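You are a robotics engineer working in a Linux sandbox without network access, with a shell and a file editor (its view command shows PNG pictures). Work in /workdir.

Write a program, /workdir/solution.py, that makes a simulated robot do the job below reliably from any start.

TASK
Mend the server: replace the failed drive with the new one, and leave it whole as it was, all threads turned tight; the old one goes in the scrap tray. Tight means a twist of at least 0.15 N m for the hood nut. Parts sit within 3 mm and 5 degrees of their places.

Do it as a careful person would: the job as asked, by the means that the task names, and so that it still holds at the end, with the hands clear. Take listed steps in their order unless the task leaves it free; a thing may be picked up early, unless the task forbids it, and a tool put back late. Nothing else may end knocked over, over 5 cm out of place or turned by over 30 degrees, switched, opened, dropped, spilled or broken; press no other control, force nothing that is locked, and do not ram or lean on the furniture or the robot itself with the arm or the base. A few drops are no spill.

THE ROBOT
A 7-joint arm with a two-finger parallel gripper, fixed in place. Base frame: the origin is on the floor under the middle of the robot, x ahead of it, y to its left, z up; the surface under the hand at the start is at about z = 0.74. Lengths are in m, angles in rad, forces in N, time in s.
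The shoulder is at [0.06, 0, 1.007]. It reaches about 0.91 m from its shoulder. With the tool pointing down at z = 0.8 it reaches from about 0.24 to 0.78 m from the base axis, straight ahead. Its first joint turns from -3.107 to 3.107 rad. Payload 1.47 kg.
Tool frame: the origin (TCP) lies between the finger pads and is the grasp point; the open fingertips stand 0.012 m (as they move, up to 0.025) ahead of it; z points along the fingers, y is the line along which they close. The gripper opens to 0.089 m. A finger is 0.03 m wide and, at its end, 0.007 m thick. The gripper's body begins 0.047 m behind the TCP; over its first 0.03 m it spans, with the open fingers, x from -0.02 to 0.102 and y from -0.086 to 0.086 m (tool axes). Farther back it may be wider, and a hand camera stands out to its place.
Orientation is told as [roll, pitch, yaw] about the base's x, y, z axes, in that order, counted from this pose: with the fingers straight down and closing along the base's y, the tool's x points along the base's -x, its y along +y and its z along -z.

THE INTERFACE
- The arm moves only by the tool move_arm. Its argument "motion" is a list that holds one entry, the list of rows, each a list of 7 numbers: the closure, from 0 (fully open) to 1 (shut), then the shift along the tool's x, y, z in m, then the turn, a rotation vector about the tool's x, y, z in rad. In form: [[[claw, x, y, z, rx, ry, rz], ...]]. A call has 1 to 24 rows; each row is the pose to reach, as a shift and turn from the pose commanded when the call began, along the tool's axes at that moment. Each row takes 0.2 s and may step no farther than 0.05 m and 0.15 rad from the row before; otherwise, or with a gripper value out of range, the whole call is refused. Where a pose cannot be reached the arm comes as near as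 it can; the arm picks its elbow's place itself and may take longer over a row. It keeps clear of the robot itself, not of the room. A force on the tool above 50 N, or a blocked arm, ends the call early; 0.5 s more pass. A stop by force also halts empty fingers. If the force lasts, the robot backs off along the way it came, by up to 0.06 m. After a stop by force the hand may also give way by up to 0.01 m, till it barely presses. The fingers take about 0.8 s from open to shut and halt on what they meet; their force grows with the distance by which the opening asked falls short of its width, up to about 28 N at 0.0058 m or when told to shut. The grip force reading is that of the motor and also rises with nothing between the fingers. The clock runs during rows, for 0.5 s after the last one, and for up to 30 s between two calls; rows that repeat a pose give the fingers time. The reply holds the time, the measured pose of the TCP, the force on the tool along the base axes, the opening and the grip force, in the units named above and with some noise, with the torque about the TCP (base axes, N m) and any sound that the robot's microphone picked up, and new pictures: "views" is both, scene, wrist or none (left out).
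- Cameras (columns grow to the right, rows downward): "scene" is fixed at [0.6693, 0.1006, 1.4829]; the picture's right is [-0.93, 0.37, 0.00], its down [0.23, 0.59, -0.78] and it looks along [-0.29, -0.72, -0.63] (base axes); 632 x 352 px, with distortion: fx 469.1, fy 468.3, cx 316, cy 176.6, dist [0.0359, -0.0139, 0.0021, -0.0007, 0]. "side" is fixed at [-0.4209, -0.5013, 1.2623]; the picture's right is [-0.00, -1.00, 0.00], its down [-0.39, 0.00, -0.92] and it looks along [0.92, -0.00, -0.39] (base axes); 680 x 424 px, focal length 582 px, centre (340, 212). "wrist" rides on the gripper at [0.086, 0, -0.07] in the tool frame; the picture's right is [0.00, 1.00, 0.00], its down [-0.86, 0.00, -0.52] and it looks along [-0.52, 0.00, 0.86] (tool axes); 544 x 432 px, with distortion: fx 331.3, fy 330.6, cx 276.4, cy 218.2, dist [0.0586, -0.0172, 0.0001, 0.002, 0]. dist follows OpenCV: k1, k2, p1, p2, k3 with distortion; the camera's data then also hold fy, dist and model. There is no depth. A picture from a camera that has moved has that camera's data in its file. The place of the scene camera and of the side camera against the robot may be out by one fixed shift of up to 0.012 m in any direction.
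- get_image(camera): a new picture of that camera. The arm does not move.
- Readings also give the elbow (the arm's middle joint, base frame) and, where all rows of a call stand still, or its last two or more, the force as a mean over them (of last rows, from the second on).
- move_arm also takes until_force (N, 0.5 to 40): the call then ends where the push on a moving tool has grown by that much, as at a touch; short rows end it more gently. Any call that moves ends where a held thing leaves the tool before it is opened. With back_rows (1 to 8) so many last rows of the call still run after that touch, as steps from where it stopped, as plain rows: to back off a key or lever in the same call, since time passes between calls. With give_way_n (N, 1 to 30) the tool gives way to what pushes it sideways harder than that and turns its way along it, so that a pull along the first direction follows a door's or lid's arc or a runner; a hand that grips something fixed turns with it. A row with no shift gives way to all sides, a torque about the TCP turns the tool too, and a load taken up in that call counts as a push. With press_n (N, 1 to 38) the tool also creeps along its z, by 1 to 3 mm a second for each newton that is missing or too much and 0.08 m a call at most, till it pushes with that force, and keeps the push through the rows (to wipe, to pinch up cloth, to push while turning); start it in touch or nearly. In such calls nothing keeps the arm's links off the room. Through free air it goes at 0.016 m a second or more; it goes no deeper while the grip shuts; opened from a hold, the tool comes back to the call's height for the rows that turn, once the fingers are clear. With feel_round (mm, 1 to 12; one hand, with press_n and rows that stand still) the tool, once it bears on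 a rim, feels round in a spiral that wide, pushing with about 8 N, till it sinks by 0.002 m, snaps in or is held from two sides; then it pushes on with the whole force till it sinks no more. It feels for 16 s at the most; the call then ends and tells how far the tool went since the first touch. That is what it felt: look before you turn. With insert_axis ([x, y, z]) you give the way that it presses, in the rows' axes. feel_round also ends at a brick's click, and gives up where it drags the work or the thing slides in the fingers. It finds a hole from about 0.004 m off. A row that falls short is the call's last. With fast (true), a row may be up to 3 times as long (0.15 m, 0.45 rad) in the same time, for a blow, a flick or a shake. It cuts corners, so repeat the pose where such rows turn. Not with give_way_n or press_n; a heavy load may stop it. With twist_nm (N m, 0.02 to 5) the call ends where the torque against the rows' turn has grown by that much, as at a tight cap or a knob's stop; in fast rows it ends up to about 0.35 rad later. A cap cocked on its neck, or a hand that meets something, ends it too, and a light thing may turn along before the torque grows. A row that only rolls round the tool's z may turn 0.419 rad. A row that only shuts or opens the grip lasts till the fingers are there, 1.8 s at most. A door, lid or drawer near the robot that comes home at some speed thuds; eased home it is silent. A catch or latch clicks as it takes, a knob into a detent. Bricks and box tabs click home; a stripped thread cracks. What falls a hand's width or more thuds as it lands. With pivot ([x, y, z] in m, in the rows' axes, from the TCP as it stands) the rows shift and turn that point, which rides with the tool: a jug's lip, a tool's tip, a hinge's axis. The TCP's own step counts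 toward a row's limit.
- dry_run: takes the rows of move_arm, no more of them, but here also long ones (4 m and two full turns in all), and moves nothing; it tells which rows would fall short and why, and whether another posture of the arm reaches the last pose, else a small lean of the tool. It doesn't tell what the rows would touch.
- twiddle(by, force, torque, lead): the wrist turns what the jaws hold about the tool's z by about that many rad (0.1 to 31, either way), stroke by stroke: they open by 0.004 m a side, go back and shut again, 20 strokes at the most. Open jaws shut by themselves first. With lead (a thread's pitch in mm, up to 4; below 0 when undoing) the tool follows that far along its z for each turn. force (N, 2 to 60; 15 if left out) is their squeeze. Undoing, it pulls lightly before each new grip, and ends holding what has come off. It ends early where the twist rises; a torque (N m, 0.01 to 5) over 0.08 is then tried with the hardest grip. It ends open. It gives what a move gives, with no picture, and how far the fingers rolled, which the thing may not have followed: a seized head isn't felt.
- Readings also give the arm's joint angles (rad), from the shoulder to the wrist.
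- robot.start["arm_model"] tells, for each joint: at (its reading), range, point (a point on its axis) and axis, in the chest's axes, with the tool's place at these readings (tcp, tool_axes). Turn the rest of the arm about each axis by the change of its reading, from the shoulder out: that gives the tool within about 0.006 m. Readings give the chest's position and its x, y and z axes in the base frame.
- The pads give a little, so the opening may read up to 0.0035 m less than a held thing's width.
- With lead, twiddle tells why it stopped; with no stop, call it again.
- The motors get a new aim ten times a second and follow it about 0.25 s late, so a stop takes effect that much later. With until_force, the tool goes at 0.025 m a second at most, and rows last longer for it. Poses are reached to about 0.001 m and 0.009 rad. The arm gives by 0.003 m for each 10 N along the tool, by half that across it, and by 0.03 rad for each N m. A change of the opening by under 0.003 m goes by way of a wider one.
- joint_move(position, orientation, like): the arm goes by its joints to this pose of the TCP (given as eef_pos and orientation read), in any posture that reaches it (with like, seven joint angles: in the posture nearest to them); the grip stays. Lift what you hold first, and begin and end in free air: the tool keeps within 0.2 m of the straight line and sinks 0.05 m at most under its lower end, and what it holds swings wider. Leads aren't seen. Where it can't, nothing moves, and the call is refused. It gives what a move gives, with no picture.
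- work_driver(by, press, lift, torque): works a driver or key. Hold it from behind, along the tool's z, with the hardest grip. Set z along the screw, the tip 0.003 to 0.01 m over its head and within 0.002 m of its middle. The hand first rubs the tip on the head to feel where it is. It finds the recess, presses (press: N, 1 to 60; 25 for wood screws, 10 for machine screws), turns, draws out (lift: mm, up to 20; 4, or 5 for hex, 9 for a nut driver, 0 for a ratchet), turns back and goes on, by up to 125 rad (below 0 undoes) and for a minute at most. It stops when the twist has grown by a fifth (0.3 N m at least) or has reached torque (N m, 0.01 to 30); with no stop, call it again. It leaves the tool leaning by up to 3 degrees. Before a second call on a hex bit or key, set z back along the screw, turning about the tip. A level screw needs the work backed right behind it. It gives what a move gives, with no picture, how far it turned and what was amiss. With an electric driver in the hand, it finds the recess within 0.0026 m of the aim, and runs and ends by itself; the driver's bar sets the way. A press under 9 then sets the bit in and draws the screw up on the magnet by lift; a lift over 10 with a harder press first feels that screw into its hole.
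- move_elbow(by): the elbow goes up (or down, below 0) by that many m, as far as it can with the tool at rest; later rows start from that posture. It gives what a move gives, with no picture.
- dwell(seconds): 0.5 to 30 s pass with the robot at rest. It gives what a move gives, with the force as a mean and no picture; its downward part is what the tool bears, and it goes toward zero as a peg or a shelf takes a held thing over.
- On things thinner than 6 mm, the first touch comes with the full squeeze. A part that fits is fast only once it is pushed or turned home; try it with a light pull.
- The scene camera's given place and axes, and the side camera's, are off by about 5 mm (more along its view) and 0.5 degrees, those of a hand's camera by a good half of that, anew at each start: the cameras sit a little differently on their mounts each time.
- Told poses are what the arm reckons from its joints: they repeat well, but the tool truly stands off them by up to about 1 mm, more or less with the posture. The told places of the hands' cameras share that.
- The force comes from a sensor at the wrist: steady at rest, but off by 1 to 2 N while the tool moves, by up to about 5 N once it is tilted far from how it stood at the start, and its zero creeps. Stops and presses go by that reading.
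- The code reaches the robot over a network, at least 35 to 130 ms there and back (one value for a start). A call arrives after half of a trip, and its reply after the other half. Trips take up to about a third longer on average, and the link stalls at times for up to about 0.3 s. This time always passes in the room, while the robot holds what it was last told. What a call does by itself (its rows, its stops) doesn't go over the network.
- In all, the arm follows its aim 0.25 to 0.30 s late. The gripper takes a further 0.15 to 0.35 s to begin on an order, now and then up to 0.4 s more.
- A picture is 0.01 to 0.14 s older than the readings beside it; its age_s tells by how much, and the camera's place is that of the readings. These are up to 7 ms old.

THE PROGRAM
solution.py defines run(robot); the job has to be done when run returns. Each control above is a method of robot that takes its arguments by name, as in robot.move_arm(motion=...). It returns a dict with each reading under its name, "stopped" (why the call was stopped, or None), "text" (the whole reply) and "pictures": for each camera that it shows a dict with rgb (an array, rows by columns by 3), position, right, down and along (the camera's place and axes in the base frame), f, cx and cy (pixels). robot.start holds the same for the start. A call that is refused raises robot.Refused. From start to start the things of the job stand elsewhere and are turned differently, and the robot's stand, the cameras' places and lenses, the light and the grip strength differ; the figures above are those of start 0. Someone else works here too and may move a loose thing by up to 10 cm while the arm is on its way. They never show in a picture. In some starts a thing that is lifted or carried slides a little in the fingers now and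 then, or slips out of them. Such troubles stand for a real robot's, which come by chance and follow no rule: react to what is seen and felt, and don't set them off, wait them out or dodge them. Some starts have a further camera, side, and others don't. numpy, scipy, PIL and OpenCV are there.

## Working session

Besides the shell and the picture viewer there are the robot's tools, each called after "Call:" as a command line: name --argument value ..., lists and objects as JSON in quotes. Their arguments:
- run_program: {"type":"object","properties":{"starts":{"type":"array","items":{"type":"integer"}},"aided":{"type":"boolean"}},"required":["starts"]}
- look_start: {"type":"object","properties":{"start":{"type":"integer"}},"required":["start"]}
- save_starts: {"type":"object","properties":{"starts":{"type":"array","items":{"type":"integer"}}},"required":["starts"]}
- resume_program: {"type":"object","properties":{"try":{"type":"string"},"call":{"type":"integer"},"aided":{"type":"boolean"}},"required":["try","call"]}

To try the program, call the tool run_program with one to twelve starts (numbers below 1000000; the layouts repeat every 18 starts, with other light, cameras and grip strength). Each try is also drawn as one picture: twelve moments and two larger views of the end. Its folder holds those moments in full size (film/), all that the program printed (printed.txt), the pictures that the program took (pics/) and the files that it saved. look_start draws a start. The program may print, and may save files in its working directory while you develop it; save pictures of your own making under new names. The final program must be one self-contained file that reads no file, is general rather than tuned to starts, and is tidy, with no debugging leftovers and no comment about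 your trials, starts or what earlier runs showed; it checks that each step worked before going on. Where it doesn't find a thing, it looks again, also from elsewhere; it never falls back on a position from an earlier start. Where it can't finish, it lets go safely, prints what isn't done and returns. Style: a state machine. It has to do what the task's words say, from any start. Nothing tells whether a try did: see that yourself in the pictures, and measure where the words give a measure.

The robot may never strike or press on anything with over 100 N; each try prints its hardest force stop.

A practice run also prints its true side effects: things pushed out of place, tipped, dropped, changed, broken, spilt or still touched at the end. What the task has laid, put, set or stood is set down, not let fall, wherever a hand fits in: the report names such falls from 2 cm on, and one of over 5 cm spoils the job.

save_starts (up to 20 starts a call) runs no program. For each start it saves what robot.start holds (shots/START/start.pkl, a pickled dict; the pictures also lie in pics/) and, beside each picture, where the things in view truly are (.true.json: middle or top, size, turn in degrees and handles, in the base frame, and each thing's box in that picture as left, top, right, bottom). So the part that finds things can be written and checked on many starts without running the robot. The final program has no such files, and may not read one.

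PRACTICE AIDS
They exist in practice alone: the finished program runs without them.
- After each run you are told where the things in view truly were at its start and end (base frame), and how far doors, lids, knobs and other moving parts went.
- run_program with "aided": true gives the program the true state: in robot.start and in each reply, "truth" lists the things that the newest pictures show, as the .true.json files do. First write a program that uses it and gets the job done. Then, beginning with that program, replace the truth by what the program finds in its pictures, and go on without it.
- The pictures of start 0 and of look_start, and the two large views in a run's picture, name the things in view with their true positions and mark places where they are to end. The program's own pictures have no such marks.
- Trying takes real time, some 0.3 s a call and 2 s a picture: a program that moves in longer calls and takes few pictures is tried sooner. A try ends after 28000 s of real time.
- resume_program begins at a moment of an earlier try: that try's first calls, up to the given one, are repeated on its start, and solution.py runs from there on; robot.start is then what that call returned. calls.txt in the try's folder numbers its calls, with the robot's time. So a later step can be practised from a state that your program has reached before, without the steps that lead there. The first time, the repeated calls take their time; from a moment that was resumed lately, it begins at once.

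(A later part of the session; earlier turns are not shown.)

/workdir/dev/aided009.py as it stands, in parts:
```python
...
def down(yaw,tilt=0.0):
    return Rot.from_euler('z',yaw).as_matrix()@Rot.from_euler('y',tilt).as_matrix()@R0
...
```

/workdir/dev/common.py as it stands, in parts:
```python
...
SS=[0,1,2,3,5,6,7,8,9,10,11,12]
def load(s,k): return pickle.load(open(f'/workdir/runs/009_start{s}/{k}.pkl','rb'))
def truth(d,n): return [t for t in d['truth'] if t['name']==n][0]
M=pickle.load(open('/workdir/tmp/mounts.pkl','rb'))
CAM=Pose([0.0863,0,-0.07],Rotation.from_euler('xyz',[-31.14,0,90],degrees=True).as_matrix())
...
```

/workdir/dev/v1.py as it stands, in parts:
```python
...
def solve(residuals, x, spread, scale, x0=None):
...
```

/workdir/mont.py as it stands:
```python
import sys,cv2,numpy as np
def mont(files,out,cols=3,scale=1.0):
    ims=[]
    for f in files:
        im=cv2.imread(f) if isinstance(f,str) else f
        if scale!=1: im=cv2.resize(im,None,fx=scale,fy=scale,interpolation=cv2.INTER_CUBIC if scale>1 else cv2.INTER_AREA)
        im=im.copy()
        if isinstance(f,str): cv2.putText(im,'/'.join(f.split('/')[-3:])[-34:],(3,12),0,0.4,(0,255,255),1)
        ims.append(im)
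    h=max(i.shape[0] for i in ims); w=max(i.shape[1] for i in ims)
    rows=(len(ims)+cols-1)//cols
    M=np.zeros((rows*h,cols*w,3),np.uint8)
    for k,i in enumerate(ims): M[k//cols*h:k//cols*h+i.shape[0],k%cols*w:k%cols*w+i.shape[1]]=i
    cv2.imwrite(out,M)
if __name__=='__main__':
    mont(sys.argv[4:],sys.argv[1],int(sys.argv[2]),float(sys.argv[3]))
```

View /workdir/tmp/m1.png

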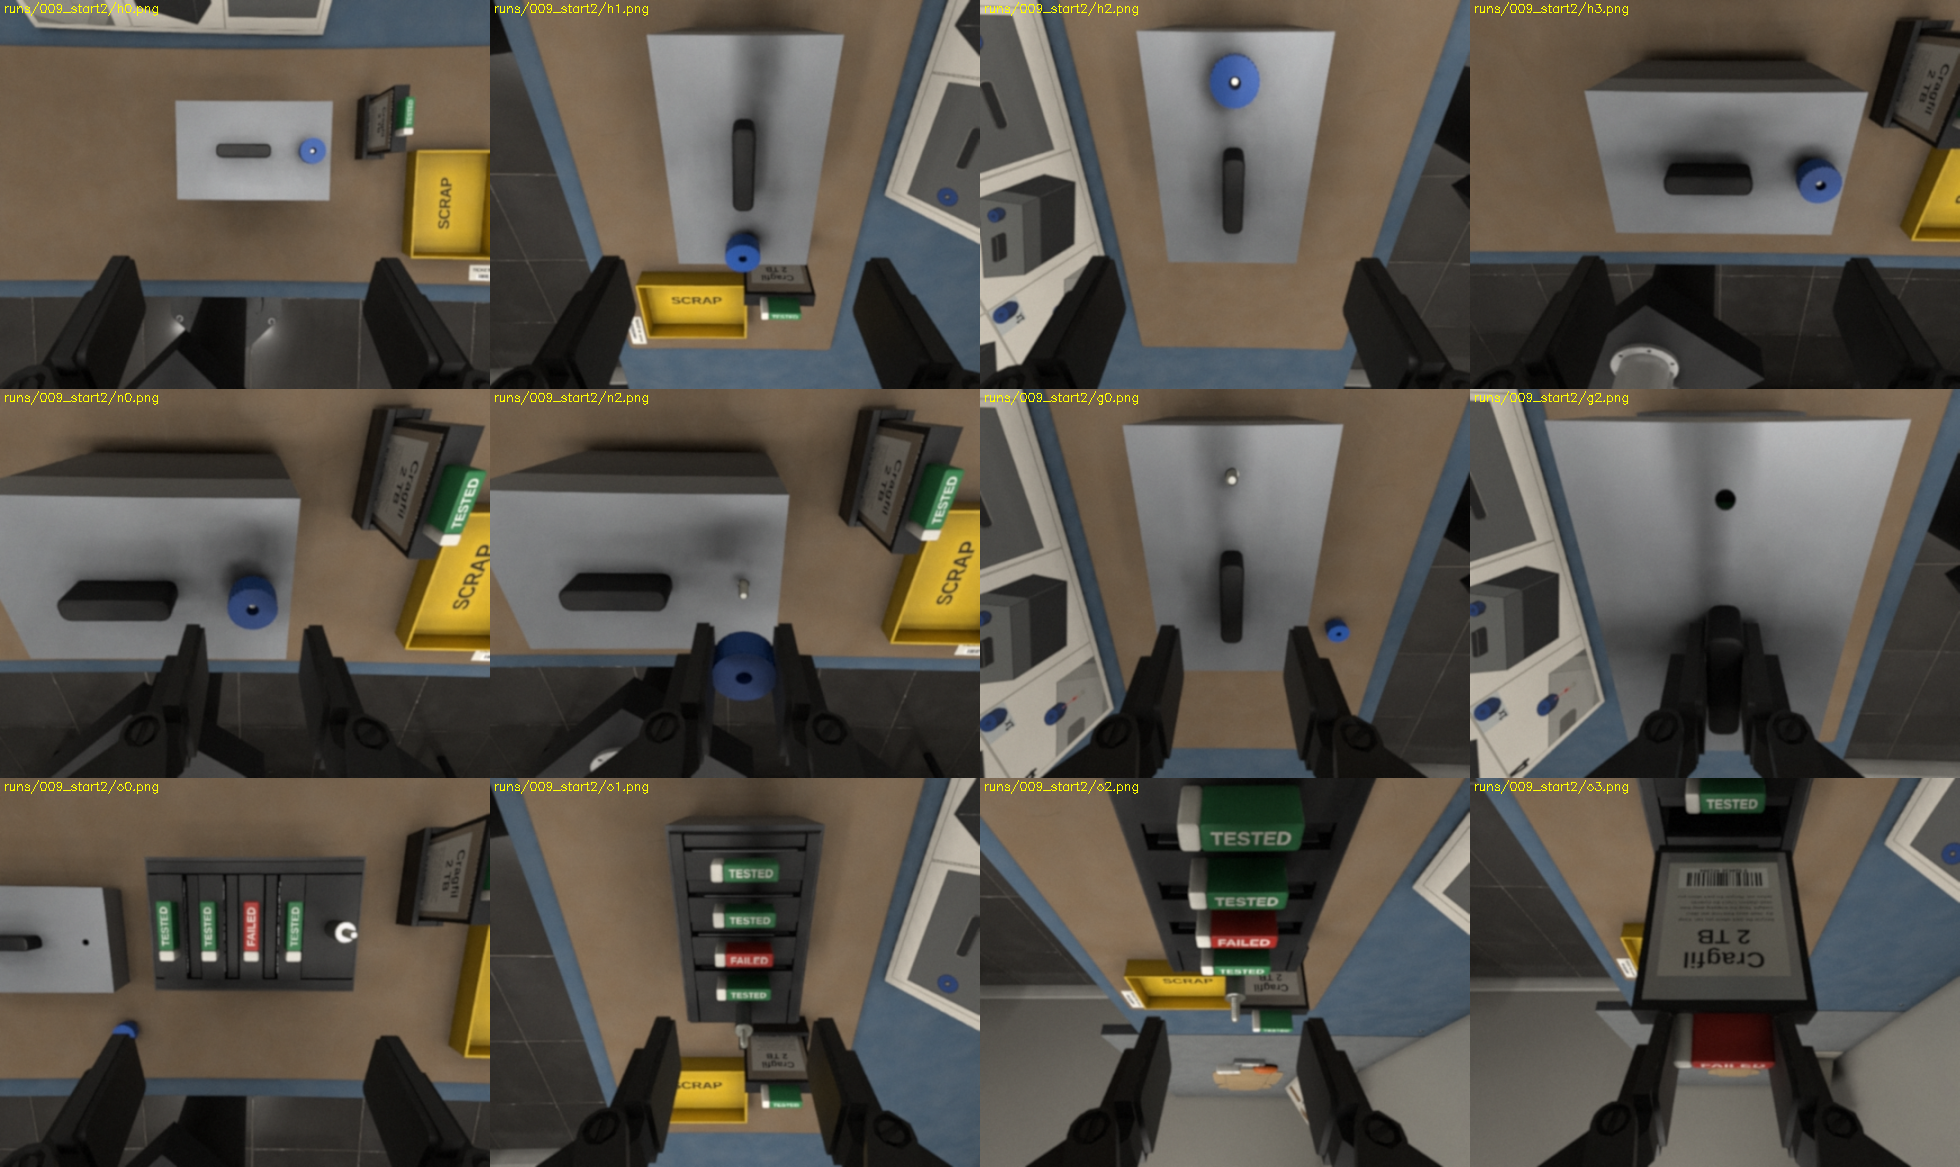

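View /workdir/tmp/m2.png

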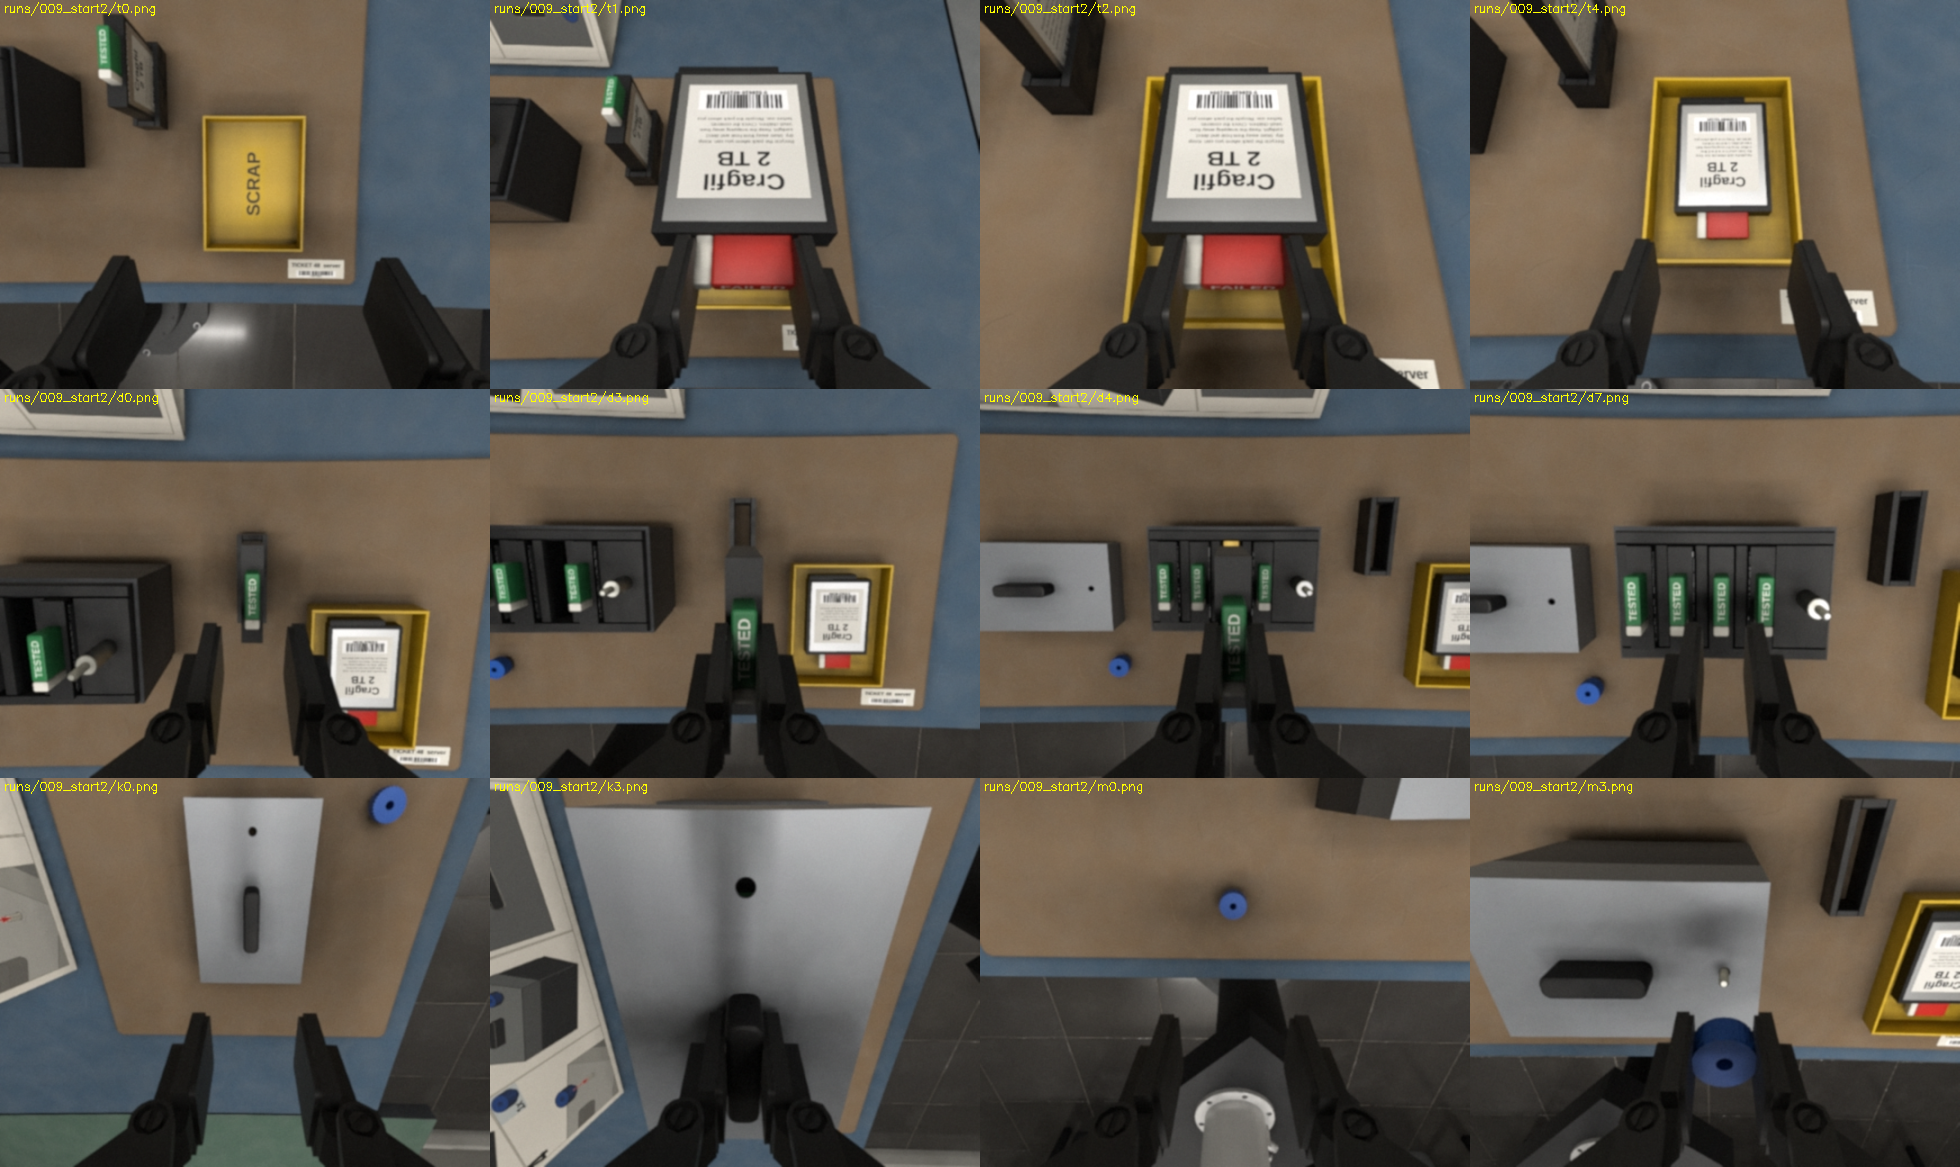

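```bash
cd /workdir && df -h . | tail -1; du -sh runs; ls runs/009_start1/pics | head; cat runs/009_start1/pics/$(ls runs/009_start1/pics | grep json | sed -n 5p) | head -c 900; echo; head -20 runs/009_start1/calls.txt | cut -c1-200; python - <<'E'
import pickle,numpy as np
from scipy.spatial.transform import Rotation as Rot
np.set_printoptions(precision=4,suppress=True,linewidth=200)
for s in range(18):
    st=pickle.load(open(f'shots/{s}/start.pkl','rb')); w=st['pictures']['wrist']
    R=Rot.from_euler('xyz',st['orientation']).as_matrix()@np.diag([-1,1,-1])
    A=np.array([w['right'],w['down'],w['along']]).T
    print(s,st['eef_pos'],st['orientation'],st['joint angles'],R.T@(np.array(w['position'])-st['eef_pos']),Rot.from_matrix(R.T@A).as_euler('xyz',degrees=True))
E
grep -h "stopped" runs/00[2-8]*/printed.txt runs/010*/printed.txt | sed 's/.*stopped/stopped/' | sed 's/row [0-9]*/row N/' | sort | uniq -c | sort -rn | head -20
```

```text
/dev/vda        252G  2.3G   79G   3% /
787M	runs
000_scene.json
000_scene.png
000_side.json
000_side.png
000_wrist.json
000_wrist.png
002_wrist.json
002_wrist.png
005_wrist.json
005_wrist.png
{"position": [0.501, -0.4508, 1.0703], "right": [0.7089, -0.7053, -0.0032], "down": [-0.6022, -0.6077, 0.5177], "along": [-0.3672, -0.3651, -0.8555], "f": 331.3, "cx": 276.4, "cy": 218.2, "fy": 330.6, "dist": [0.0586, -0.0172, 0.0001, 0.002, 0], "model": "radial", "age_s": 0.092}
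1 2.8 s joint_move
2 2.9 s get_image
3 6.0 s move_arm
4 6.1 s get_image
5 12.2 s move_arm
6 12.4 s get_image
7 15.5 s move_arm
8 15.6 s get_image
9 18.1 s move_arm
10 18.2 s get_image
11 20.6 s move_arm
12 20.7 s get_image
13 87.5 s twiddle
14 149.8 s twiddle
15 209.1 s twiddle
16 210.8 s move_arm
17 215.3 s move_arm
18 215.4 s get_image
19 217.7 s move_arm
20 219.4 s move_arm
0 [0.3963, -0.2024, 1.0589] [0.0, 0.0, 0.0] [-0.691, -0.297, 0.127, 2.077, 0.038, 1.358, 2.564] [ 0.0867  0.0002 -0.07  ] [-31.0846   0.0048  90.0174]
1 [0.0221, -0.3817, 1.0986] [0.0, 0.0, 0.0] [-1.67, -0.314, 0.0, 1.983, 0.0, 1.473, 1.471] [ 0.0871 -0.0004 -0.0702] [-31.0591  -0.0241  90.0998]
2 [0.4104, -0.2929, 1.1069] [0.0, -0.002, 0.0] [-0.466, -0.068, -0.22, 1.716, -0.016, 1.492, 2.459] [ 0.0858  0.001  -0.0702] [-31.0467  -0.0427  90.0465]
3 [0.2408, -0.4414, 1.1471] [0.0, 0.0, 0.0] [-1.176, 0.037, -0.007, 1.48, 0.0, 1.625, 1.96] [ 0.0857  0.0007 -0.0699] [-31.2453   0.0339  90.0028]
4 [0.4098, -0.2152, 1.0863] [0.0, 0.0, 0.0] [-0.709, -0.23, 0.138, 1.939, 0.031, 1.431, 2.562] [ 0.0856  0.     -0.0702] [-31.1308  -0.0063  89.9801]
5 [0.0259, -0.3615, 1.1074] [0.0, 0.0, 0.0] [-1.667, -0.379, 0.002, 2.014, 0.002, 1.506, 1.477] [ 0.0864 -0.0007 -0.0698] [-31.1387   0.0339  89.9999]
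6 [0.2904, -0.3312, 1.1083] [0.0, 0.0, 0.0] [-0.956, -0.244, -0.005, 1.89, -0.002, 1.496, 2.18] [ 0.0852  0.0003 -0.0705] [-31.1691  -0.0543  89.9943]
7 [0.3921, -0.0067, 1.0858] [0.0, -0.002, 0.0] [1.421, -1.007, -0.81, 2.101, -0.681, 1.805, -2.417] [ 0.0862  0.0008 -0.0703] [-30.9985  -0.0016  90.1303]
8 [0.3974, -0.2377, 1.0806] [0.0, 0.0, -0.003] [-0.71, -0.225, 0.086, 1.951, 0.019, 1.414, 2.513] [ 0.0875  0.0009 -0.0694] [-31.1848   0.0322  89.9772]
9 [0.4499, -0.1075, 1.0808] [0.0, 0.0, 0.0] [-0.742, -0.278, 0.405, 1.976, 0.11, 1.422, 2.773] [ 0.0869  0.0008 -0.0702] [-31.1593   0.0025  90.0324]
10 [0.3886, -0.0511, 1.0718] [0.0, 0.0, 0.0] [1.119, -0.892, -0.798, 2.159, -0.595, 1.674, -2.665] [ 0.0874 -0.0006 -0.07  ] [-31.0433   0.064   90.1084]
11 [0.2316, -0.4702, 1.0737] [-0.002, 0.0, -0.002] [-1.218, 0.073, -0.003, 1.648, 0.0, 1.419, 1.922] [ 0.0862 -0.0011 -0.0703] [-31.1182   0.0938  89.912 ]
12 [0.0483, -0.4037, 1.107] [0.002, 0.0, 0.0] [-1.576, -0.241, -0.019, 1.892, -0.005, 1.494, 1.546] [ 0.0856 -0.0002 -0.0701] [-31.2055   0.0563  89.9682]
13 [0.1878, -0.3465, 1.1393] [0.0, 0.0, 0.0] [-1.218, -0.337, 0.002, 1.885, 0.0, 1.595, 1.923] [ 0.0864 -0.0008 -0.0702] [-31.177    0.0142  90.0479]
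14 [0.2636, -0.4455, 1.0702] [0.0, 0.0, 0.002] [-1.124, 0.037, -0.019, 1.702, 0.0, 1.403, 1.997] [ 0.0868  0.0006 -0.0704] [-31.0129  -0.0324  90.0521]
15 [0.1571, -0.3337, 1.147] [0.0, 0.0, 0.0] [-1.257, -0.401, -0.023, 1.916, -0.009, 1.627, 1.864] [ 0.0854  0.     -0.0699] [-31.1642   0.0537  90.0169]
16 [0.1499, -0.4379, 1.1473] [0.0, 0.002, 0.0] [-1.299, -0.07, -0.066, 1.6, -0.005, 1.611, 1.778] [ 0.0869  0.0012 -0.07  ] [-31.2198   0.0162  90.0576]
17 [0.414, -0.1604, 1.0566] [0.0, -0.002, 0.0] [-1.784, -0.73, 0.974, 2.058, 0.585, 1.552, 2.178] [ 0.0869  0.0003 -0.0702] [-31.1037  -0.0435  90.0611]
      4 stopped in row N: the force on the tool changed by as much as was asked; the commanded pose now lies on the row's line, as far along as the tool got
      2 stopped: the twist at the wrist rose to the torque asked for
      1 stopped: it has come off its thread and is still held | J [-0.864, 0.269, -0.12, 1.82, 0.031, 1.051, -2.641]
      1 stopped', 'text', 't', 'eef_pos', 'orientation', 'force', 'moment', 'opening', 'gripper_force', 'joint angles', 'elbow', 'chest position', 'chest axes', 'taken', 'truth', 'pictures', 'arm_model'])
      1 stopped in row N: the held thing left the tool; the commanded pose is now the measured one | J [-0.894, 0.243, -0.093, 1.772, 0.028, 1.112, -0.209]
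      1 stopped in row N: the force on the tool changed by as much as was asked; the commanded pose now lies on the row's line, as far along as the tool got | J [-0.895, 0.271, -0.089, 1.808, 0.026, 1.066, -0.208]
      1 stopped in row N: the force on the tool changed by as much as was asked; the commanded pose now lies on the row's line, as far along as the tool got | J [-0.354, 0.201, -0.141, 2.438, 0.058, 0.506, 0.239]
      1 stopped in row N: the force on the tool changed by as much as was asked; the commanded pose now lies on the row's line, as far along as the tool got | J [-0.29, 0.504, -0.161, 1.817, 0.106, 0.827, 1.854]
```

```bash
cd /workdir && grep -n "CH\|LOST" runs/009_start*/printed.txt | grep -v "n2 hood nut\|n3 hood nut\|g2 server hood\|o3 failed\|t1 failed\|t2 failed\|t3 failed\|m3 hood nut\|m4 hood nut\|k2 server\|k3 server\|k4 server" | cut -c1-130 | awk -F: '{print $1": "$3}' | sed 's/runs.009_//; s/.printed.txt//' | head -100
```

```text
start0:    CH g0 hood nut [0.42, -0.279, 0.757] -134.0 0
start0:    CH g3 server hood [0.553, -0.302, 0.779] -135.0 0
start0:    CH t4 failed drive [0.259, -0.701, 0.76] -104.0 90
start0: LOST new
start1:    CH g0 hood nut [0.455, -0.314, 0.757] -136.0 0
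start1:    CH g3 server hood [0.587, -0.338, 0.779] -135.0 0
start1:    CH t4 failed drive [0.19, -0.672, 0.76] -107.0 90
start1:    CH k5 server hood [0.441, -0.512, 0.879] -135.0 0
start1:    CH m2 hood nut [0.454, -0.314, 0.757] -136.0 1
start1:    CH m5 hood nut [0.398, -0.554, 0.905] -136.0 0
start1:    CH e hood nut [0.398, -0.554, 0.899] -162.0 0
start10:    CH g0 hood nut [0.49, -0.208, 0.757] -134.0 0
start10:    CH g3 server hood [0.622, -0.232, 0.779] -135.0 0
start10:    CH t4 failed drive [0.227, -0.565, 0.76] -121.0 90
start10: LOST hood
start11:    CH g0 hood nut [0.525, -0.241, 0.757] -134.0 0
start11:    CH g3 server hood [0.657, -0.266, 0.779] -135.0 0
start11:    CH t4 failed drive [0.26, -0.601, 0.76] -7.0 90
start11:    CH k5 server hood [0.512, -0.441, 0.879] -135.0 0
start11:    CH m2 hood nut [0.526, -0.241, 0.757] -133.0 1
start11:    CH m5 hood nut [0.472, -0.484, 0.912] -133.0 1
start11:    CH e hood nut [0.264, -1.055, 0.013] -61.0 90
start12:    CH g0 hood nut [0.421, -0.28, 0.757] -133.0 0
start12:    CH g3 server hood [0.552, -0.303, 0.779] -135.0 0
start12:    CH t4 failed drive [0.154, -0.636, 0.76] -101.0 90
start12:    CH k5 server hood [0.406, -0.477, 0.879] -135.0 0
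start12:    CH m5 hood nut [0.363, -0.519, 0.905] -133.0 0
start12:    CH e hood nut [0.363, -0.519, 0.899] -159.0 0
start2:    CH g0 hood nut [0.313, -0.242, 0.757] -135.0 0
start2:    CH g3 server hood [0.445, -0.267, 0.779] -135.0 0
start2:    CH t4 failed drive [0.047, -0.599, 0.76] -78.0 90
start2:    CH k5 server hood [0.299, -0.441, 0.879] -135.0 0
start2:    CH m2 hood nut [0.313, -0.242, 0.757] -135.0 1
start2:    CH m5 hood nut [0.257, -0.484, 0.905] -135.0 0
start2:    CH e hood nut [0.257, -0.484, 0.899] -155.0 0
start3:    CH g0 hood nut [0.455, -0.314, 0.757] -134.0 0
start3:    CH g3 server hood [0.586, -0.338, 0.779] -135.0 0
start3:    CH t4 failed drive [0.19, -0.67, 0.76] -87.0 90
start3:    CH k5 server hood [0.442, -0.512, 0.879] -135.0 0
start3:    CH m2 hood nut [0.456, -0.314, 0.757] -134.0 2
start3:    CH m5 hood nut [0.399, -0.554, 0.905] -134.0 0
start3:    CH e hood nut [0.399, -0.554, 0.899] -159.0 0
start5:    CH g0 hood nut [0.455, -0.313, 0.757] -133.0 0
start5:    CH g3 server hood [0.586, -0.338, 0.779] -135.0 0
start5:    CH t4 failed drive [0.192, -0.671, 0.76] -134.0 90
start5:    CH k5 server hood [0.441, -0.512, 0.879] -135.0 0
start5:    CH m5 hood nut [0.399, -0.555, 0.91] -133.0 0
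start5:    CH e hood nut [0.399, -0.554, 0.899] 7.0 0
start6:    CH g0 hood nut [0.49, -0.278, 0.757] -134.0 0
start6:    CH g3 server hood [0.623, -0.303, 0.779] -135.0 0
start6:    CH t4 failed drive [0.223, -0.634, 0.76] -63.0 90
start6:    CH k5 server hood [0.477, -0.477, 0.879] -135.0 0
start6:    CH m2 hood nut [0.49, -0.279, 0.757] -134.0 1
start6:    CH m5 hood nut [0.434, -0.519, 0.905] -134.0 0
start6:    CH e hood nut [0.434, -0.519, 0.899] -164.0 0
start7:    CH g0 hood nut [0.454, -0.172, 0.757] -134.0 0
start7:    CH g3 server hood [0.586, -0.196, 0.779] -135.0 0
start7:    CH t4 failed drive [0.189, -0.528, 0.76] 145.0 90
start7: LOST hood
start8:    CH g0 hood nut [0.455, -0.243, 0.757] -135.0 0
start8:    CH g3 server hood [0.586, -0.266, 0.779] -135.0 0
start8:    CH t4 failed drive [0.321, -0.681, 0.76] 64.0 90
start8: LOST hood
start9:    CH g0 hood nut [0.49, -0.279, 0.757] -136.0 0
start9:    CH g3 server hood [0.623, -0.303, 0.779] -135.0 0
start9:    CH t4 failed drive [0.224, -0.634, 0.76] 153.0 90
start9:    CH k5 server hood [0.478, -0.478, 0.894] -135.0 0
start9:    CH k6 server hood [0.476, -0.477, 0.879] -135.0 0
start9:    CH m5 hood nut [0.434, -0.519, 0.905] -136.0 0
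start9:    CH e hood nut [0.434, -0.519, 0.899] -156.0 0
```

```bash
mkdir -p /workdir/src && cd /workdir && cat > src/a_vision.py <<'E'
"""Swaps the failed drive of a server for the new one.

A thing is found by matching a model of its edges to a picture. Each model has its origin in
the middle of the thing's top, with z up. The server's frame is that of its seated hood: x runs
along it toward the nut and y from its front to its back. Lengths are in m, angles in rad.
"""
import math

import cv2
import numpy as np
from scipy.ndimage import gaussian_filter1d, maximum_filter
from scipy.spatial.transform import Rotation

UP = np.array([0.0, 0.0, 1.0])
RED, GREEN, BLUE = np.eye(3)
GREY = np.ones(3) / 3

# The robot
FINGERS_DOWN = np.diag([-1.0, 1.0, -1.0])
SHOULDER = np.array([0.06, 0.0, 1.007])
FULL_OPENING = 0.089
TABLE_HEIGHT = 0.74

# The parts
BOARD_THICKNESS = 0.008
SERVER_HALF = (0.082, 0.052)
SERVER_HEIGHT = 0.142
HOOD_HEIGHT = 0.042
HANDLE = (-0.004, 0.0, 0.02)
STUD_X, STUD_HEIGHT = 0.06, 0.0128
NUT_RADIUS, NUT_HEIGHT, THREAD_LENGTH = 0.0126, 0.018, 0.006
BAYS_X = np.array([-0.06, -0.031, -0.002, 0.027])
TAB_LEVEL, DECK_LEVEL = -0.006, -0.038
DRIVE_LENGTH = 0.124
TRAY_HALF, TRAY_HEIGHT, TRAY_WALL = (0.058, 0.078), 0.028, 0.004


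# ---------------------------------------------------------------- geometry

def rot(vector):
    return Rotation.from_rotvec(vector).as_matrix()


def unit(v):
    return v / np.maximum(np.linalg.norm(v, axis=-1, keepdims=True), 1e-12)


def wrap(angle):
    return (angle + math.pi) % math.tau - math.pi


class Pose:
    """A place and a turn. Calling it maps points out of its frame, @ chains two poses."""

    def __init__(self, p, R=np.eye(3)):
        self.p, self.R = np.array(p, float), np.array(R, float)

    def __call__(self, points):
        return np.asarray(points, float) @ self.R.T + self.p

    def __matmul__(self, other):
        return Pose(self(other.p), self.R @ other.R)

    def inverse(self):
        return Pose(-self.R.T @ self.p, self.R.T)

    def nudged(self, d):
        return self @ Pose(d[:3], rot(d[3:]))

    def raised(self, height):
        return Pose(self.p + UP * height, self.R)

    def at_height(self, z):
        return self.raised(z - self.p[2])

    def upright(self):
        return at(*self.p, self.yaw)

    @property
    def yaw(self):
        return math.atan2(-self.R[0, 1], self.R[1, 1])


def at(x, y, z, yaw=0.0):
    """An upright pose."""
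    return Pose((x, y, z), rot(UP * yaw))


def hand(p, yaw, tilt=0.0):
    """A pose of the tool with the fingers down. A tilt above 0 raises the camera's side."""
    return Pose(p, rot(UP * yaw) @ rot((0, tilt, 0)) @ FINGERS_DOWN)


def fingertip(opening):
    """How far the fingertips stand ahead of the TCP; they move on an arc."""
    return math.sqrt(0.055 ** 2 - (opening / 2 - 0.009) ** 2) - 0.03


def grid(half_x, half_y, z=0.0, spacing=0.01):
    xs, ys = (np.linspace(-h, h, 2 * math.ceil(h / spacing) + 1) for h in (half_x, half_y))
    return np.stack(np.broadcast_arrays(*np.meshgrid(xs, ys), z), -1)


def behind_box(eye, points, centre, half):
    """Which points a box hides from the eye."""
    rays = points - eye
    rays = np.where(np.abs(rays) < 1e-9, 1e-9, rays)
    ends = np.array([(np.array(centre) + side * np.array(half) - eye) / rays for side in (-1, 1)])
    near, far = ends.min(0).max(-1), ends.max(0).min(-1)
    return (near < far) & (near < 0.99) & (far > 0)


# ---------------------------------------------------------------- models of the things
# A model gives the edges that show from an eye at a point of its frame, as rows of: a point,
# the edge's direction, the side that is brighter, and the mix of colours in which it is.

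def line(a, b, bright, colour):
    a, b = np.array(a, float), np.array(b, float)
    n = max(4, int(np.linalg.norm(b - a) / 0.002))
    shares = np.arange(1, n + 1)[:, None] / (n + 1)
    return np.c_[a + shares * (b - a), np.tile([*unit(b - a), *bright, *colour], (n, 1))]


def circle(centre, radius, colour):
    angles = np.linspace(0, math.tau, 48, endpoint=False)
    out = np.c_[np.cos(angles), np.sin(angles), 0 * angles]
    return np.c_[centre + radius * out, np.cross(UP, out), -out, np.tile(colour, (48, 1))]


def box(eye, centre, half, outline, crease=None):
    """The outline of a box and the creases round its top; without height, only its top."""
    centre, axes, edges = np.array(centre, float), np.eye(3), []
    for k, i, j in ((0, 1, 2), (1, 0, 2), (2, 0, 1)):
        for si, sj in ((1, 1), (-1, 1), (1, -1), (-1, -1)):
            if half[2] == 0 and (k == 2 or sj < 0):
                continue
            middle = centre + si * half[i] * axes[i] + sj * half[j] * axes[j]
            ends = middle - half[k] * axes[k], middle + half[k] * axes[k]
            sees_i, sees_j = si * (eye - middle)[i] > 0, sj * (eye - middle)[j] > 0
            if sees_i != sees_j:
                edges.append(line(*ends, -si * axes[i] - sj * axes[j] * bool(half[2]), outline))
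            elif sees_i and crease is not None and j == 2 and sj > 0:
                edges.append(line(*ends, -si * axes[i], crease))
    return np.vstack(edges or [np.zeros((0, 12))])


def finger_edges(opening):
    z, y, edges = fingertip(opening) - 0.0011, opening / 2, []
    for side in (-1, 1):
        tip = [(0.015, side * (y + dy), z) for dy in (0.003, 0.0065)]
        flank = [(0.015, side * (y + 0.0075), z - dz) for dz in (0.001, 0.013)]
        edges += [line(*tip, (0, 0, 1), GREY), line(*flank, (0, side, 0), GREY)]
    return np.vstack(edges)


def closed_hood(eye):
    return box(eye, (0, 0, 0), (*SERVER_HALF, 0), BLUE, BLUE)


def loose_hood(eye):
    return np.vstack([closed_hood(eye), circle((STUD_X, 0, 0), 0.00375, -BLUE)])


def nut(eye):
    top = circle((0, 0, 0), NUT_RADIUS, BLUE - RED)
    foot = circle((0, 0, -0.0135), 0.0124, BLUE - RED)
    facing = (top[:, 6:9] * (eye - top[:, :3])).sum(1) < 0
    top[facing, 9:] = RED
    return np.vstack([top, foot[facing], circle((0, 0, 0), 0.0032, -BLUE)])


def white_tip(eye, x=0.0, z=0.0):
    return box(eye, (x, -0.0166, z), (0.0049, 0.0033, 0), BLUE, BLUE)


def green_tab(eye):
    edges = box(eye, (0, 0.00335, -0.01), (0.005, 0.01665, 0.01), GREEN - RED)
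    return np.vstack([edges[edges[:, 1] > -0.0132], white_tip(eye)])


def open_server(eye, bays=BAYS_X):
    rim = box(eye, (0, 0, -0.0435), (0.0818, 0.0523, 0), -RED, GREY)
    collar = circle((STUD_X, 0, -0.004), 0.00665, GREY)
    return np.vstack([rim, collar] + [white_tip(eye, x, TAB_LEVEL) for x in bays])


def new_drive(eye):
    body = np.vstack([box(eye, (0, 0, -0.07), (0.0085, 0.038, 0.05), -RED, BLUE)])
    body = body[~behind_box(eye, body[:, :3], (0, 0, -0.01), (0.0055, 0.0205, 0.0105))]
    return np.vstack([green_tab(eye), body])


def tray(eye):
    return box(eye, (0, 0, 0), (*TRAY_HALF, 0), GREEN - BLUE, GREEN - BLUE)


# ---------------------------------------------------------------- pictures

def camera_axes(picture):
    axes = np.array([picture["right"], picture["down"], picture["along"]]).T
    return Rotation.from_matrix(axes).as_matrix()


def robust_solve(residuals, x, spread, scale):
    """Least squares that disregards outliers; spread is how far each unknown may be from 0."""
    x, spread = x.copy(), np.array(spread, float)
    free = np.flatnonzero(spread)
    prior = spread[free] ** -2
    for _ in range(4):
        r = residuals(x)
        J = np.stack([residuals(x + 1e-6 * step) - r for step in np.eye(len(x))[free]], 1) / 1e-6
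        weighted = J.T / (1 + (r / scale) ** 2) ** 2
        x[free] -= np.linalg.solve(weighted @ J + np.diag(prior), weighted @ r + prior * x[free])
    return x


class View:
    """A picture with the pose of its camera and, for the wrist, of the tool and its opening."""

    def __init__(self, picture, camera=None, tool=None, opening=None):
        self.rgb = picture["rgb"].astype(np.float32)
        self.camera = camera or Pose(picture["position"], camera_axes(picture))
        self.tool, self.opening = tool, opening
        self.focal = np.array([picture["f"], picture.get("fy", picture["f"])])
        self.centre = np.array([picture["cx"], picture["cy"]])
        self.distortion = picture.get("dist", np.zeros(5))

    def project(self, points):
        c = self.camera.inverse()(points)
        x, y = (np.clip(c[..., i] / np.maximum(c[..., 2], 1e-3), -1.5, 1.5) for i in (0, 1))
        k1, k2, p1, p2, k3 = self.distortion
        r2 = x * x + y * y
        gain = 1 + r2 * (k1 + r2 * (k2 + r2 * k3))
        u = x * gain + 2 * p1 * x * y + p2 * (r2 + 2 * x * x)
        v = y * gain + 2 * p2 * x * y + p1 * (r2 + 2 * y * y)
        return np.stack([u, v], -1) * self.focal + self.centre

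    def sample(self, pixels):
        flat = pixels.astype(np.float32).reshape(len(pixels), -1, 2)
        colours = cv2.remap(self.rgb, flat, None, cv2.INTER_LINEAR,
                            borderMode=cv2.BORDER_REPLICATE)
        return colours.reshape(*pixels.shape[:-1], 3)

    def shows(self, points):
        """Which points lie in the picture and not behind a finger."""
        pixels = self.project(points)
        shown = ((pixels > 4) & (pixels < np.array(self.rgb.shape[1::-1]) - 5)).all(-1)
        if self.tool:
            eye, local = self.tool.inverse()(self.camera.p), self.tool.inverse()(points)
            y, z = self.opening / 2, fingertip(self.opening)
            for side in (-1, 1):
                for centre, half in (((0, side * (y + 0.0045), z - 0.03), (0.0155, 0.005, 0.031)),
                                     ((0, side * (y + 0.02), z - 0.05), (0.017, 0.014, 0.03))):
                    shown &= ~behind_box(eye, local, centre, half)
        return shown

    def colours(self, points):
        return self.sample(self.project(points)) + 1

    def tint(self, points, more, less):
        """How much more of one colour than of another the points have, from -1 to 1."""
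        colours = self.colours(points)
        return np.median(colours @ (more - less) / (colours @ (more + less)))

    def edges_of(self, model, pose):
        """The model's edges that this view can show, no closer together than 3 pixels."""
        edges = model(pose.inverse()(self.camera.p))
        edges = edges[self.shows(pose(edges[:, :3]))]
        cells = np.round(self.project(pose(edges[:, :3])) / 3)
        return edges[np.unique(cells, axis=0, return_index=True)[1]]

    def match(self, edges, pose, reach):
        """Looks across each edge for a step in the picture, up to reach pixels away.

        Gives a function that tells by how many pixels the edges miss these steps at a pose.
        """
        points = edges[:, :3]
        pixels = self.project(pose(points))
        along = unit(self.project(pose(points + 1e-4 * edges[:, 3:6])) - pixels)
        across = along[:, ::-1] * (1, -1)
        bright = self.project(pose(points + 1e-4 * edges[:, 6:9])) - pixels
        across *= np.sign((across * bright).sum(1))[:, None]
        steps = np.arange(-reach - 3, reach + 3.1, 0.5)
        strips = (pixels[:, None, None] + steps[:, None, None] * across[:, None, None]
                  + np.arange(-1.5, 2)[:, None] * along[:, None, None])
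        profile = (self.sample(strips).mean(2) * edges[:, None, 9:]).sum(2)
        slope = 2 * gaussian_filter1d(profile, 1.6, axis=1, order=1)[:, 5:-5]
        before, here, after, steps = slope[:, :-2], slope[:, 1:-1], slope[:, 2:], steps[6:-6]
        score = here * (here >= before) * (here > after) * (1 - 0.5 * (steps / reach) ** 2)
        offsets = steps + 0.25 * (before - after) / np.minimum(before - 2 * here + after, -1e-6)
        found = pixels + across * offsets[np.arange(len(score)), score.argmax(1)][:, None]
        good = score.max(1) > 1.5
        points, found, across = points[good], found[good], across[good]
        return lambda trial: ((self.project(trial(points)) - found) * across).sum(1)

    def fit(self, model, guess, spread, reaches=(10, 5, 3, 2)):
        """The model's pose near a guess, and the share of its edges that were found there."""
        x = np.zeros(6)
        for reach in reaches:
            edges = self.edges_of(model, guess.nudged(x))
            if len(edges) < 20:
                return guess, 0.0
            misses = self.match(edges, guess.nudged(x), reach)
            x = robust_solve(lambda d: misses(guess.nudged(d)), x, spread, reach / 2)
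        return guess.nudged(x), np.sum(np.abs(misses(guess.nudged(x))) < 1) / len(edges)

    def search(self, model, around, radius, turn, cell):
        """The upright poses at which the model's top matches best, best first.

        They lie on the level of a pose, within a radius of it and turned by up to an angle.
        """
        edges = model(UP)
        edges = edges[edges[:, 2] > edges[:, 2].max() - 0.003]
        edges = edges[np.unique(np.round(edges[:, :2] / cell), axis=0, return_index=True)[1]]
        size = math.ceil(np.linalg.norm(edges[:, :2], axis=1).max() / cell)
        places = grid(radius + size * cell, radius + size * cell, edges[:, 2].mean(), cell)
        plan, shown = self.colours(around(places)), self.shows(around(places))
        layers = []
        for colour in np.unique(edges[:, 9:], axis=0):
            image = cv2.GaussianBlur(plan @ colour, (0, 0), 1.0)
            slopes = np.array(np.gradient(image)[::-1])
            slopes *= shown / (np.hypot(*slopes) + 3)
            layers.append((slopes.astype(np.float32), edges[(edges[:, 9:] == colour).all(1)]))
        yaws = np.linspace(-turn, turn, 2 * math.ceil(turn * size / 2) + 1)
        scores = np.zeros((len(yaws), *shown.shape), np.float32)
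        for score, yaw in zip(scores, yaws):
            for slopes, part in layers:
                turned = at(0, 0, 0, yaw)
                columns, rows, _ = np.round(turned(part[:, :3]) / cell).astype(int).T + size
                for slope, bright in zip(slopes, turned(part[:, 6:9]).T):
                    kernel = np.zeros((2 * size + 1,) * 2, np.float32)
                    np.add.at(kernel, (rows, columns), bright)
                    score += cv2.filter2D(slope, -1, kernel, borderType=cv2.BORDER_CONSTANT)
        best = scores.max(0)
        peaks = np.argwhere((best == maximum_filter(best, size)) & (best > 0.1 * len(edges)))
        peaks = sorted(peaks, key=lambda peak: -best[tuple(peak)])[:8]
        return [around @ at(*places[r, c, :2], 0, yaws[scores[:, r, c].argmax()])
                for r, c in peaks]
E
cat > dev/c2.py <<'E'
import sys,pickle,time; sys.path[:0]=['/workdir','/workdir/src']
from a_vision import *
from mont import mont
np.set_printoptions(precision=2,suppress=True,linewidth=200)
SS=[0,1,2,3,5,6,7,8,9,10,11,12]
def vec(P): return np.r_[P.p*1000, np.degrees(Rotation.from_matrix(P.R).as_euler('xyz'))]
def load(s,k): return pickle.load(open(f'/workdir/runs/009_start{s}/{k}.pkl','rb'))
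def truth(d,n): return [t for t in d['truth'] if t['name']==n][0]
M=pickle.load(open('/workdir/tmp/mounts.pkl','rb'))
CAM=Pose([0.0863,0,-0.07],Rotation.from_euler('xyz',[-31.14,0,90],degrees=True).as_matrix())
W=dict(n0=.04,n1=.04,n2=.025,n3=.025,g0=.0444,g1=.014,g2=.014,g3=.014,o1=.055,o2=.055,o3=.04,t1=.04,t2=.04,t3=.04,t4=.055,d0=.0264,d1=.0264,d2=.01,d3=.01,d4=.01,d5=.01,d6=.01,d7=.0175,k0=.0355,k1=.0355,k2=.014,k3=.014,k4=.014,k5=.014,k6=.0355,m0=.0444,m1=.0444,m2=.025,m3=.025,m4=.025,m5=.025,e=.0444)
def view(s,k):
    d=load(s,k); tool=Pose(d['eef'],camera_axes(d['pic'])@CAM.R.T)
    v=View(d['pic'],tool@CAM.nudged(M[s][:6]),tool,W.get(k,.0889)); v.truth=d['truth']; return v
def server(s):
    t=truth(load(s,'h0'),'server hood'); return at(*t['centre'][:2],0.89,math.radians(t['yaw'])).nudged(M[s][6:12])
def draw(v,model,pose,z=2,img=None):
    im=cv2.resize((255*(v.rgb/255)**0.7).astype(np.uint8)[:,:,::-1],None,fx=z,fy=z,interpolation=cv2.INTER_CUBIC) if img is None else img
    for u in v.project(pose(v.edges_of(model,pose)[:,:3])): cv2.circle(im,tuple(np.round(((u+.5)*z-.5)*16).astype(int)),14,(0,0,255),-1,cv2.LINE_AA,4)
    return im
def ortho(v,F,z,xr,yr,res=0.0001,g=0.55,plane='xy'):
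    xs=np.arange(xr[0],xr[1],res); ys=np.arange(yr[1],yr[0],-res)
    X,Y=np.meshgrid(xs,ys); Zz=np.full_like(X,z)
    P=np.stack({'xy':[X,Y,Zz],'yz':[Zz,X,Y],'xz':[X,Zz,Y]}[plane],-1)
    uv=v.project(F(P)).astype(np.float32)
    im=cv2.remap(v.rgb,uv[...,0],uv[...,1],cv2.INTER_CUBIC)[:,:,::-1].clip(0,255)
    im=np.ascontiguousarray((255*(im/255.)**g).astype(np.uint8))
    for x in np.arange(np.ceil(xr[0]*100),xr[1]*100):
        u=int(round((x/100-xr[0])/res)); cv2.line(im,(u,0),(u,10),(0,255,255),1); cv2.putText(im,str(int(x*10)),(u-10,22),0,0.4,(0,255,255),1)
        for y in np.arange(np.ceil(yr[0]*100),yr[1]*100):
            w=int(round((yr[1]-y/100)/res)); cv2.circle(im,(u,w),1,(0,255,255),-1)
    for y in np.arange(np.ceil(yr[0]*100),yr[1]*100):
        w=int(round((yr[1]-y/100)/res)); cv2.putText(im,str(int(y*10)),(2,w+4),0,0.4,(0,255,255),1)
    return im
E
cat > dev/u1.py <<'E'
from c2 import *
import json,glob
for s in range(18):
    st=pickle.load(open(f'/workdir/shots/{s}/start.pkl','rb'))
    T=None
    for f in glob.glob(f'/workdir/shots/{s}/**/*scene*.true.json',recursive=True)+glob.glob(f'/workdir/shots/{s}/*scene*.true.json'):
        J=json.load(open(f)); J=J if isinstance(J,list) else J.get('things',J)
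        T=[t for t in J if t['name']=='server hood'][0]
    for cam in ('scene','side'):
        v=View(st['pictures'][cam]); t0=time.time()
        C=v.search(closed_hood,at(0.2,0,0.89),0.7,math.pi/2,0.004); dt=time.time()-t0
        o=[]
        for c in C[:4]:
            P,q=v.fit(closed_hood,c,[.01,.01,.01,0,0,.1],(5,3,2))
            o.append('%s %.2f'%(np.r_[(P.p-[*T['centre'][:2],.89])*1e3,math.degrees(wrap(2*(P.yaw-math.radians(T['yaw'])))/2)].round(0),q))
        print(s,cam,'%.1fs'%dt,*o)
E
cd dev && python u1.py
```

```text
0 scene 0.5s [ 3. -1. -2.  0.] 0.96 [-241.   65.   -2.    1.] 0.44 [337.  63.  -2.  -7.] 0.53 [-209. -150.    4.    5.] 0.44
0 side 0.5s [-7.  0.  9. -1.] 0.93 [ -54. -154.    8.  -67.] 0.40 [137. -22.   3. -58.] 0.39 [-39. 307.  12.  89.] 0.60
1 scene 0.5s [ 1. -3.  1.  0.] 0.97 [ 263. -115.   -3.  -29.] 0.52 [-790. -198.   -0.   -1.] 0.46 [-165.   79.    7.  -90.] 0.48
1 side 0.5s [-20.  -5.  -4.  -0.] 0.97 [-160.  221.   -2.   90.] 0.82 [437. 481.   1.  -2.] 0.58 [ 179. -185.   -0.  -47.] 0.34
2 scene 0.5s [-337.  391.   -3.  -13.] 0.33 [255. 741.   1.  -9.] 0.50 [349. 817.   2.  -5.] 0.47 [-152.  478.    4.  -21.] 0.39
2 side 0.5s [278. 160.  -1.  77.] 0.44 [ 1.  9. -2. -0.] 0.78 [-199.   35.    0.  -89.] 0.63 [326.  19.   1.  -1.] 0.50
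3 scene 0.5s [-8.  0.  1.  0.] 1.00 [-272.  629.    1.   -2.] 0.35 [-474.  417.   -1.  -11.] 0.25 [466. 218.   0. -30.] 0.48
3 side 0.5s [ 2.  9.  1. -0.] 0.93 [329.  44.  -2.  72.] 0.39 [-275.   49.   18.  -90.] 0.80 [-97. 228.   8.   0.] 0.56
4 scene 0.5s [  3. -10.  -1.   0.] 1.00 [429. 338.   1. -29.] 0.39 [-383.  339.   -6.   12.] 0.29 [  -2. -199.    9.    6.] 0.55
4 side 0.5s [187. -35.   6.  66.] 0.54 [162.  30.   4.  66.] 0.44 [-260.   21.   22.  -90.] 0.79 [-113.  160.    1.  -87.] 0.32
5 scene 0.5s [ 1.  7.  3. -0.] 1.00 [-297.  593.    4.  -52.] 0.64 [-417.  470.    6.   11.] 0.27 [ -5. 413.   4.  27.] 0.40
5 side 0.5s [501. 424.  -0.   1.] 0.83 [-446.  -39.    0.   -0.] 0.42 [-200. -220.   -1.  -59.] 0.30 [-132. -162.   -0.  -39.] 0.32
6 scene 0.5s [ 3.  9. 11.  0.] 1.00 [119. 336.  -6. -17.] 0.40 [ 275. -115.    6.  -15.] 0.33 [278. 389.   1.   4.] 0.39
6 side 0.5s [-776. -204.   20.  -90.] 0.73 [-133. -236.   -1.  -55.] 0.55 [-161. -143.   -4.  -46.] 0.33 [-307. -192.   -2.  -60.] 0.46
7 scene 0.5s [11.  1. 11.  0.] 0.94 [ 298. -118.    3.   56.] 0.67 [388.  31.   5.  64.] 0.53 [-293.   11.   -1.    0.] 0.47
7 side 0.5s [-9.  1.  1.  0.] 0.90 [ -15. -203.    2.  -59.] 0.42 [-48. 269.   5.  90.] 0.80 [-258.  321.    1.   89.] 0.43
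8 scene 0.5s [-5.  5.  8. -0.] 1.00 [267. 439.   2. -24.] 0.44 [174. 550.  -1.  -0.] 0.55 [ 54. 312.   7.  -0.] 0.44
8 side 0.5s [-13.  -1.  -3.   0.] 0.89 [ -71. -294.    4.  -47.] 0.45 [-147. -290.    1.  -48.] 0.40 [-109.  197.   -2.  -90.] 0.75
9 scene 0.5s [-3.  6. -1.  0.] 1.00 [-327.  582.   13.    2.] 0.56 [-389.  516.    3.    1.] 0.47 [-467.  421.    3.    0.] 0.33
9 side 0.5s [-8. -2. -0. -0.] 0.94 [ -51. -236.   -5.  -52.] 0.28 [321. -91.   1. -41.] 0.29 [-112.  194.    0.   89.] 0.84
10 scene 0.5s [ -6. -13.  -3.   0.] 1.00 [-190.  605.    4.   54.] 0.32 [ 373. -271.   -2.   -0.] 0.45 [-393.  412.    2.   11.] 0.30
10 side 0.5s [-13.  -3.  -4.   1.] 0.92 [375. 336.   1.   2.] 0.80 [-430.  -98.   -6.    0.] 0.55 [ 164. -218.   -1.  -40.] 0.36
11 scene 0.4s [ 6. -3. -1.  0.] 0.97 [-178.  120.   10.  -90.] 0.49 [ 164. -176.    2.  -37.] 0.43 [ 225. -107.    0.    0.] 0.23
11 side 0.5s [-7. -3. -1.  0.] 0.97 [-77. 252.  -5. -89.] 0.76 [-241. -263.    2.  -64.] 0.31 [-301.  198.    5.    0.] 0.40
12 scene 0.4s [-9.  5.  3.  0.] 1.00 [  29. -191.   -2.   -3.] 0.35 [ 137. -214.    0.    0.] 0.50 [127. 599.   3. -48.] 0.42
12 side 0.5s [-0.  4.  2.  0.] 0.90 [298.  68.   0.  68.] 0.44 [256. 170.  -1.  68.] 0.44 [-432.  309.   -3.   11.] 0.42
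13 scene 0.4s [-1. -0. -4.  0.] 0.96 [248. -91.  10.  69.] 0.66 [309.  59.   4.  77.] 0.45 [-140.  116.    2.  -90.] 0.40
13 side 0.5s [-0.  3. -2.  0.] 0.96 [309. -65.  -1. -34.] 0.42 [ -21. -250.   -4.  -48.] 0.45 [-30. 201.  -1. -90.] 0.85
14 scene 0.5s [ 5.  9. 11.  0.] 0.96 [256. -64.   3. -31.] 0.37 [ 423. -304.   -0.   77.] 0.51 [-364.  -50.   13.    0.] 0.66
14 side 0.5s [-10.   0.  -1.  -0.] 0.93 [-93. 306.  -5. -90.] 0.79 [-218. -185.    3.  -71.] 0.43 [ 45. -94.   2. -64.] 0.41
15 scene 0.5s [ 3.  7. 13.  0.] 1.00 [202. -85.  -3.  -3.] 0.53 [ 333. -290.   -3.   -3.] 0.41 [-649. -234.   -0.   20.] 0.35
15 side 0.5s [-26.  -3.  -2.  -1.] 0.84 [-198. -285.   -2.  -63.] 0.39 [-477.  -21.    0.   -0.] 0.55 [ 114. -184.    0.  -46.] 0.32
16 scene 0.5s [-4. -0.  4.  0.] 0.95 [263. -13.  -2. -10.] 0.49 [277. -87.  -7. -27.] 0.30 [ 355. -281.   -1.  -23.] 0.44
16 side 0.5s [-25.  -7.  -4.   0.] 0.91 [375. 340.  -0.   1.] 0.77 [ 202. -228.    3.  -47.] 0.36 [-458. -104.   -2.    2.] 0.39
17 scene 0.5s [ 0.  5. -3.  1.] 1.00 [-78. 591.   2. -53.] 0.42 [570. 458.  -2. -26.] 0.56 [233. 872.   2.  15.] 0.52
17 side 0.5s [ 3.  6. -0. -0.] 0.94 [366.  64.  -1.  39.] 0.52 [ 174. -219.    3.   33.] 0.55 [ 277. -117.   -0.   37.] 0.64
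```

```bash
cd /workdir && cat > dev/u2.py <<'E'
from c2 import *
ims=[]
for s,c in [(2,'scene'),(2,'side'),(2,'wrist'),(4,'side'),(5,'side'),(6,'side')]:
    st=pickle.load(open(f'/workdir/shots/{s}/start.pkl','rb')); ims.append(st['pictures'][c]['rgb'][:,:,::-1].copy())
mont(ims,'/workdir/tmp/m1.png',3,1.0)
E
cd dev && python u2.py
```

```text
(no output)
```

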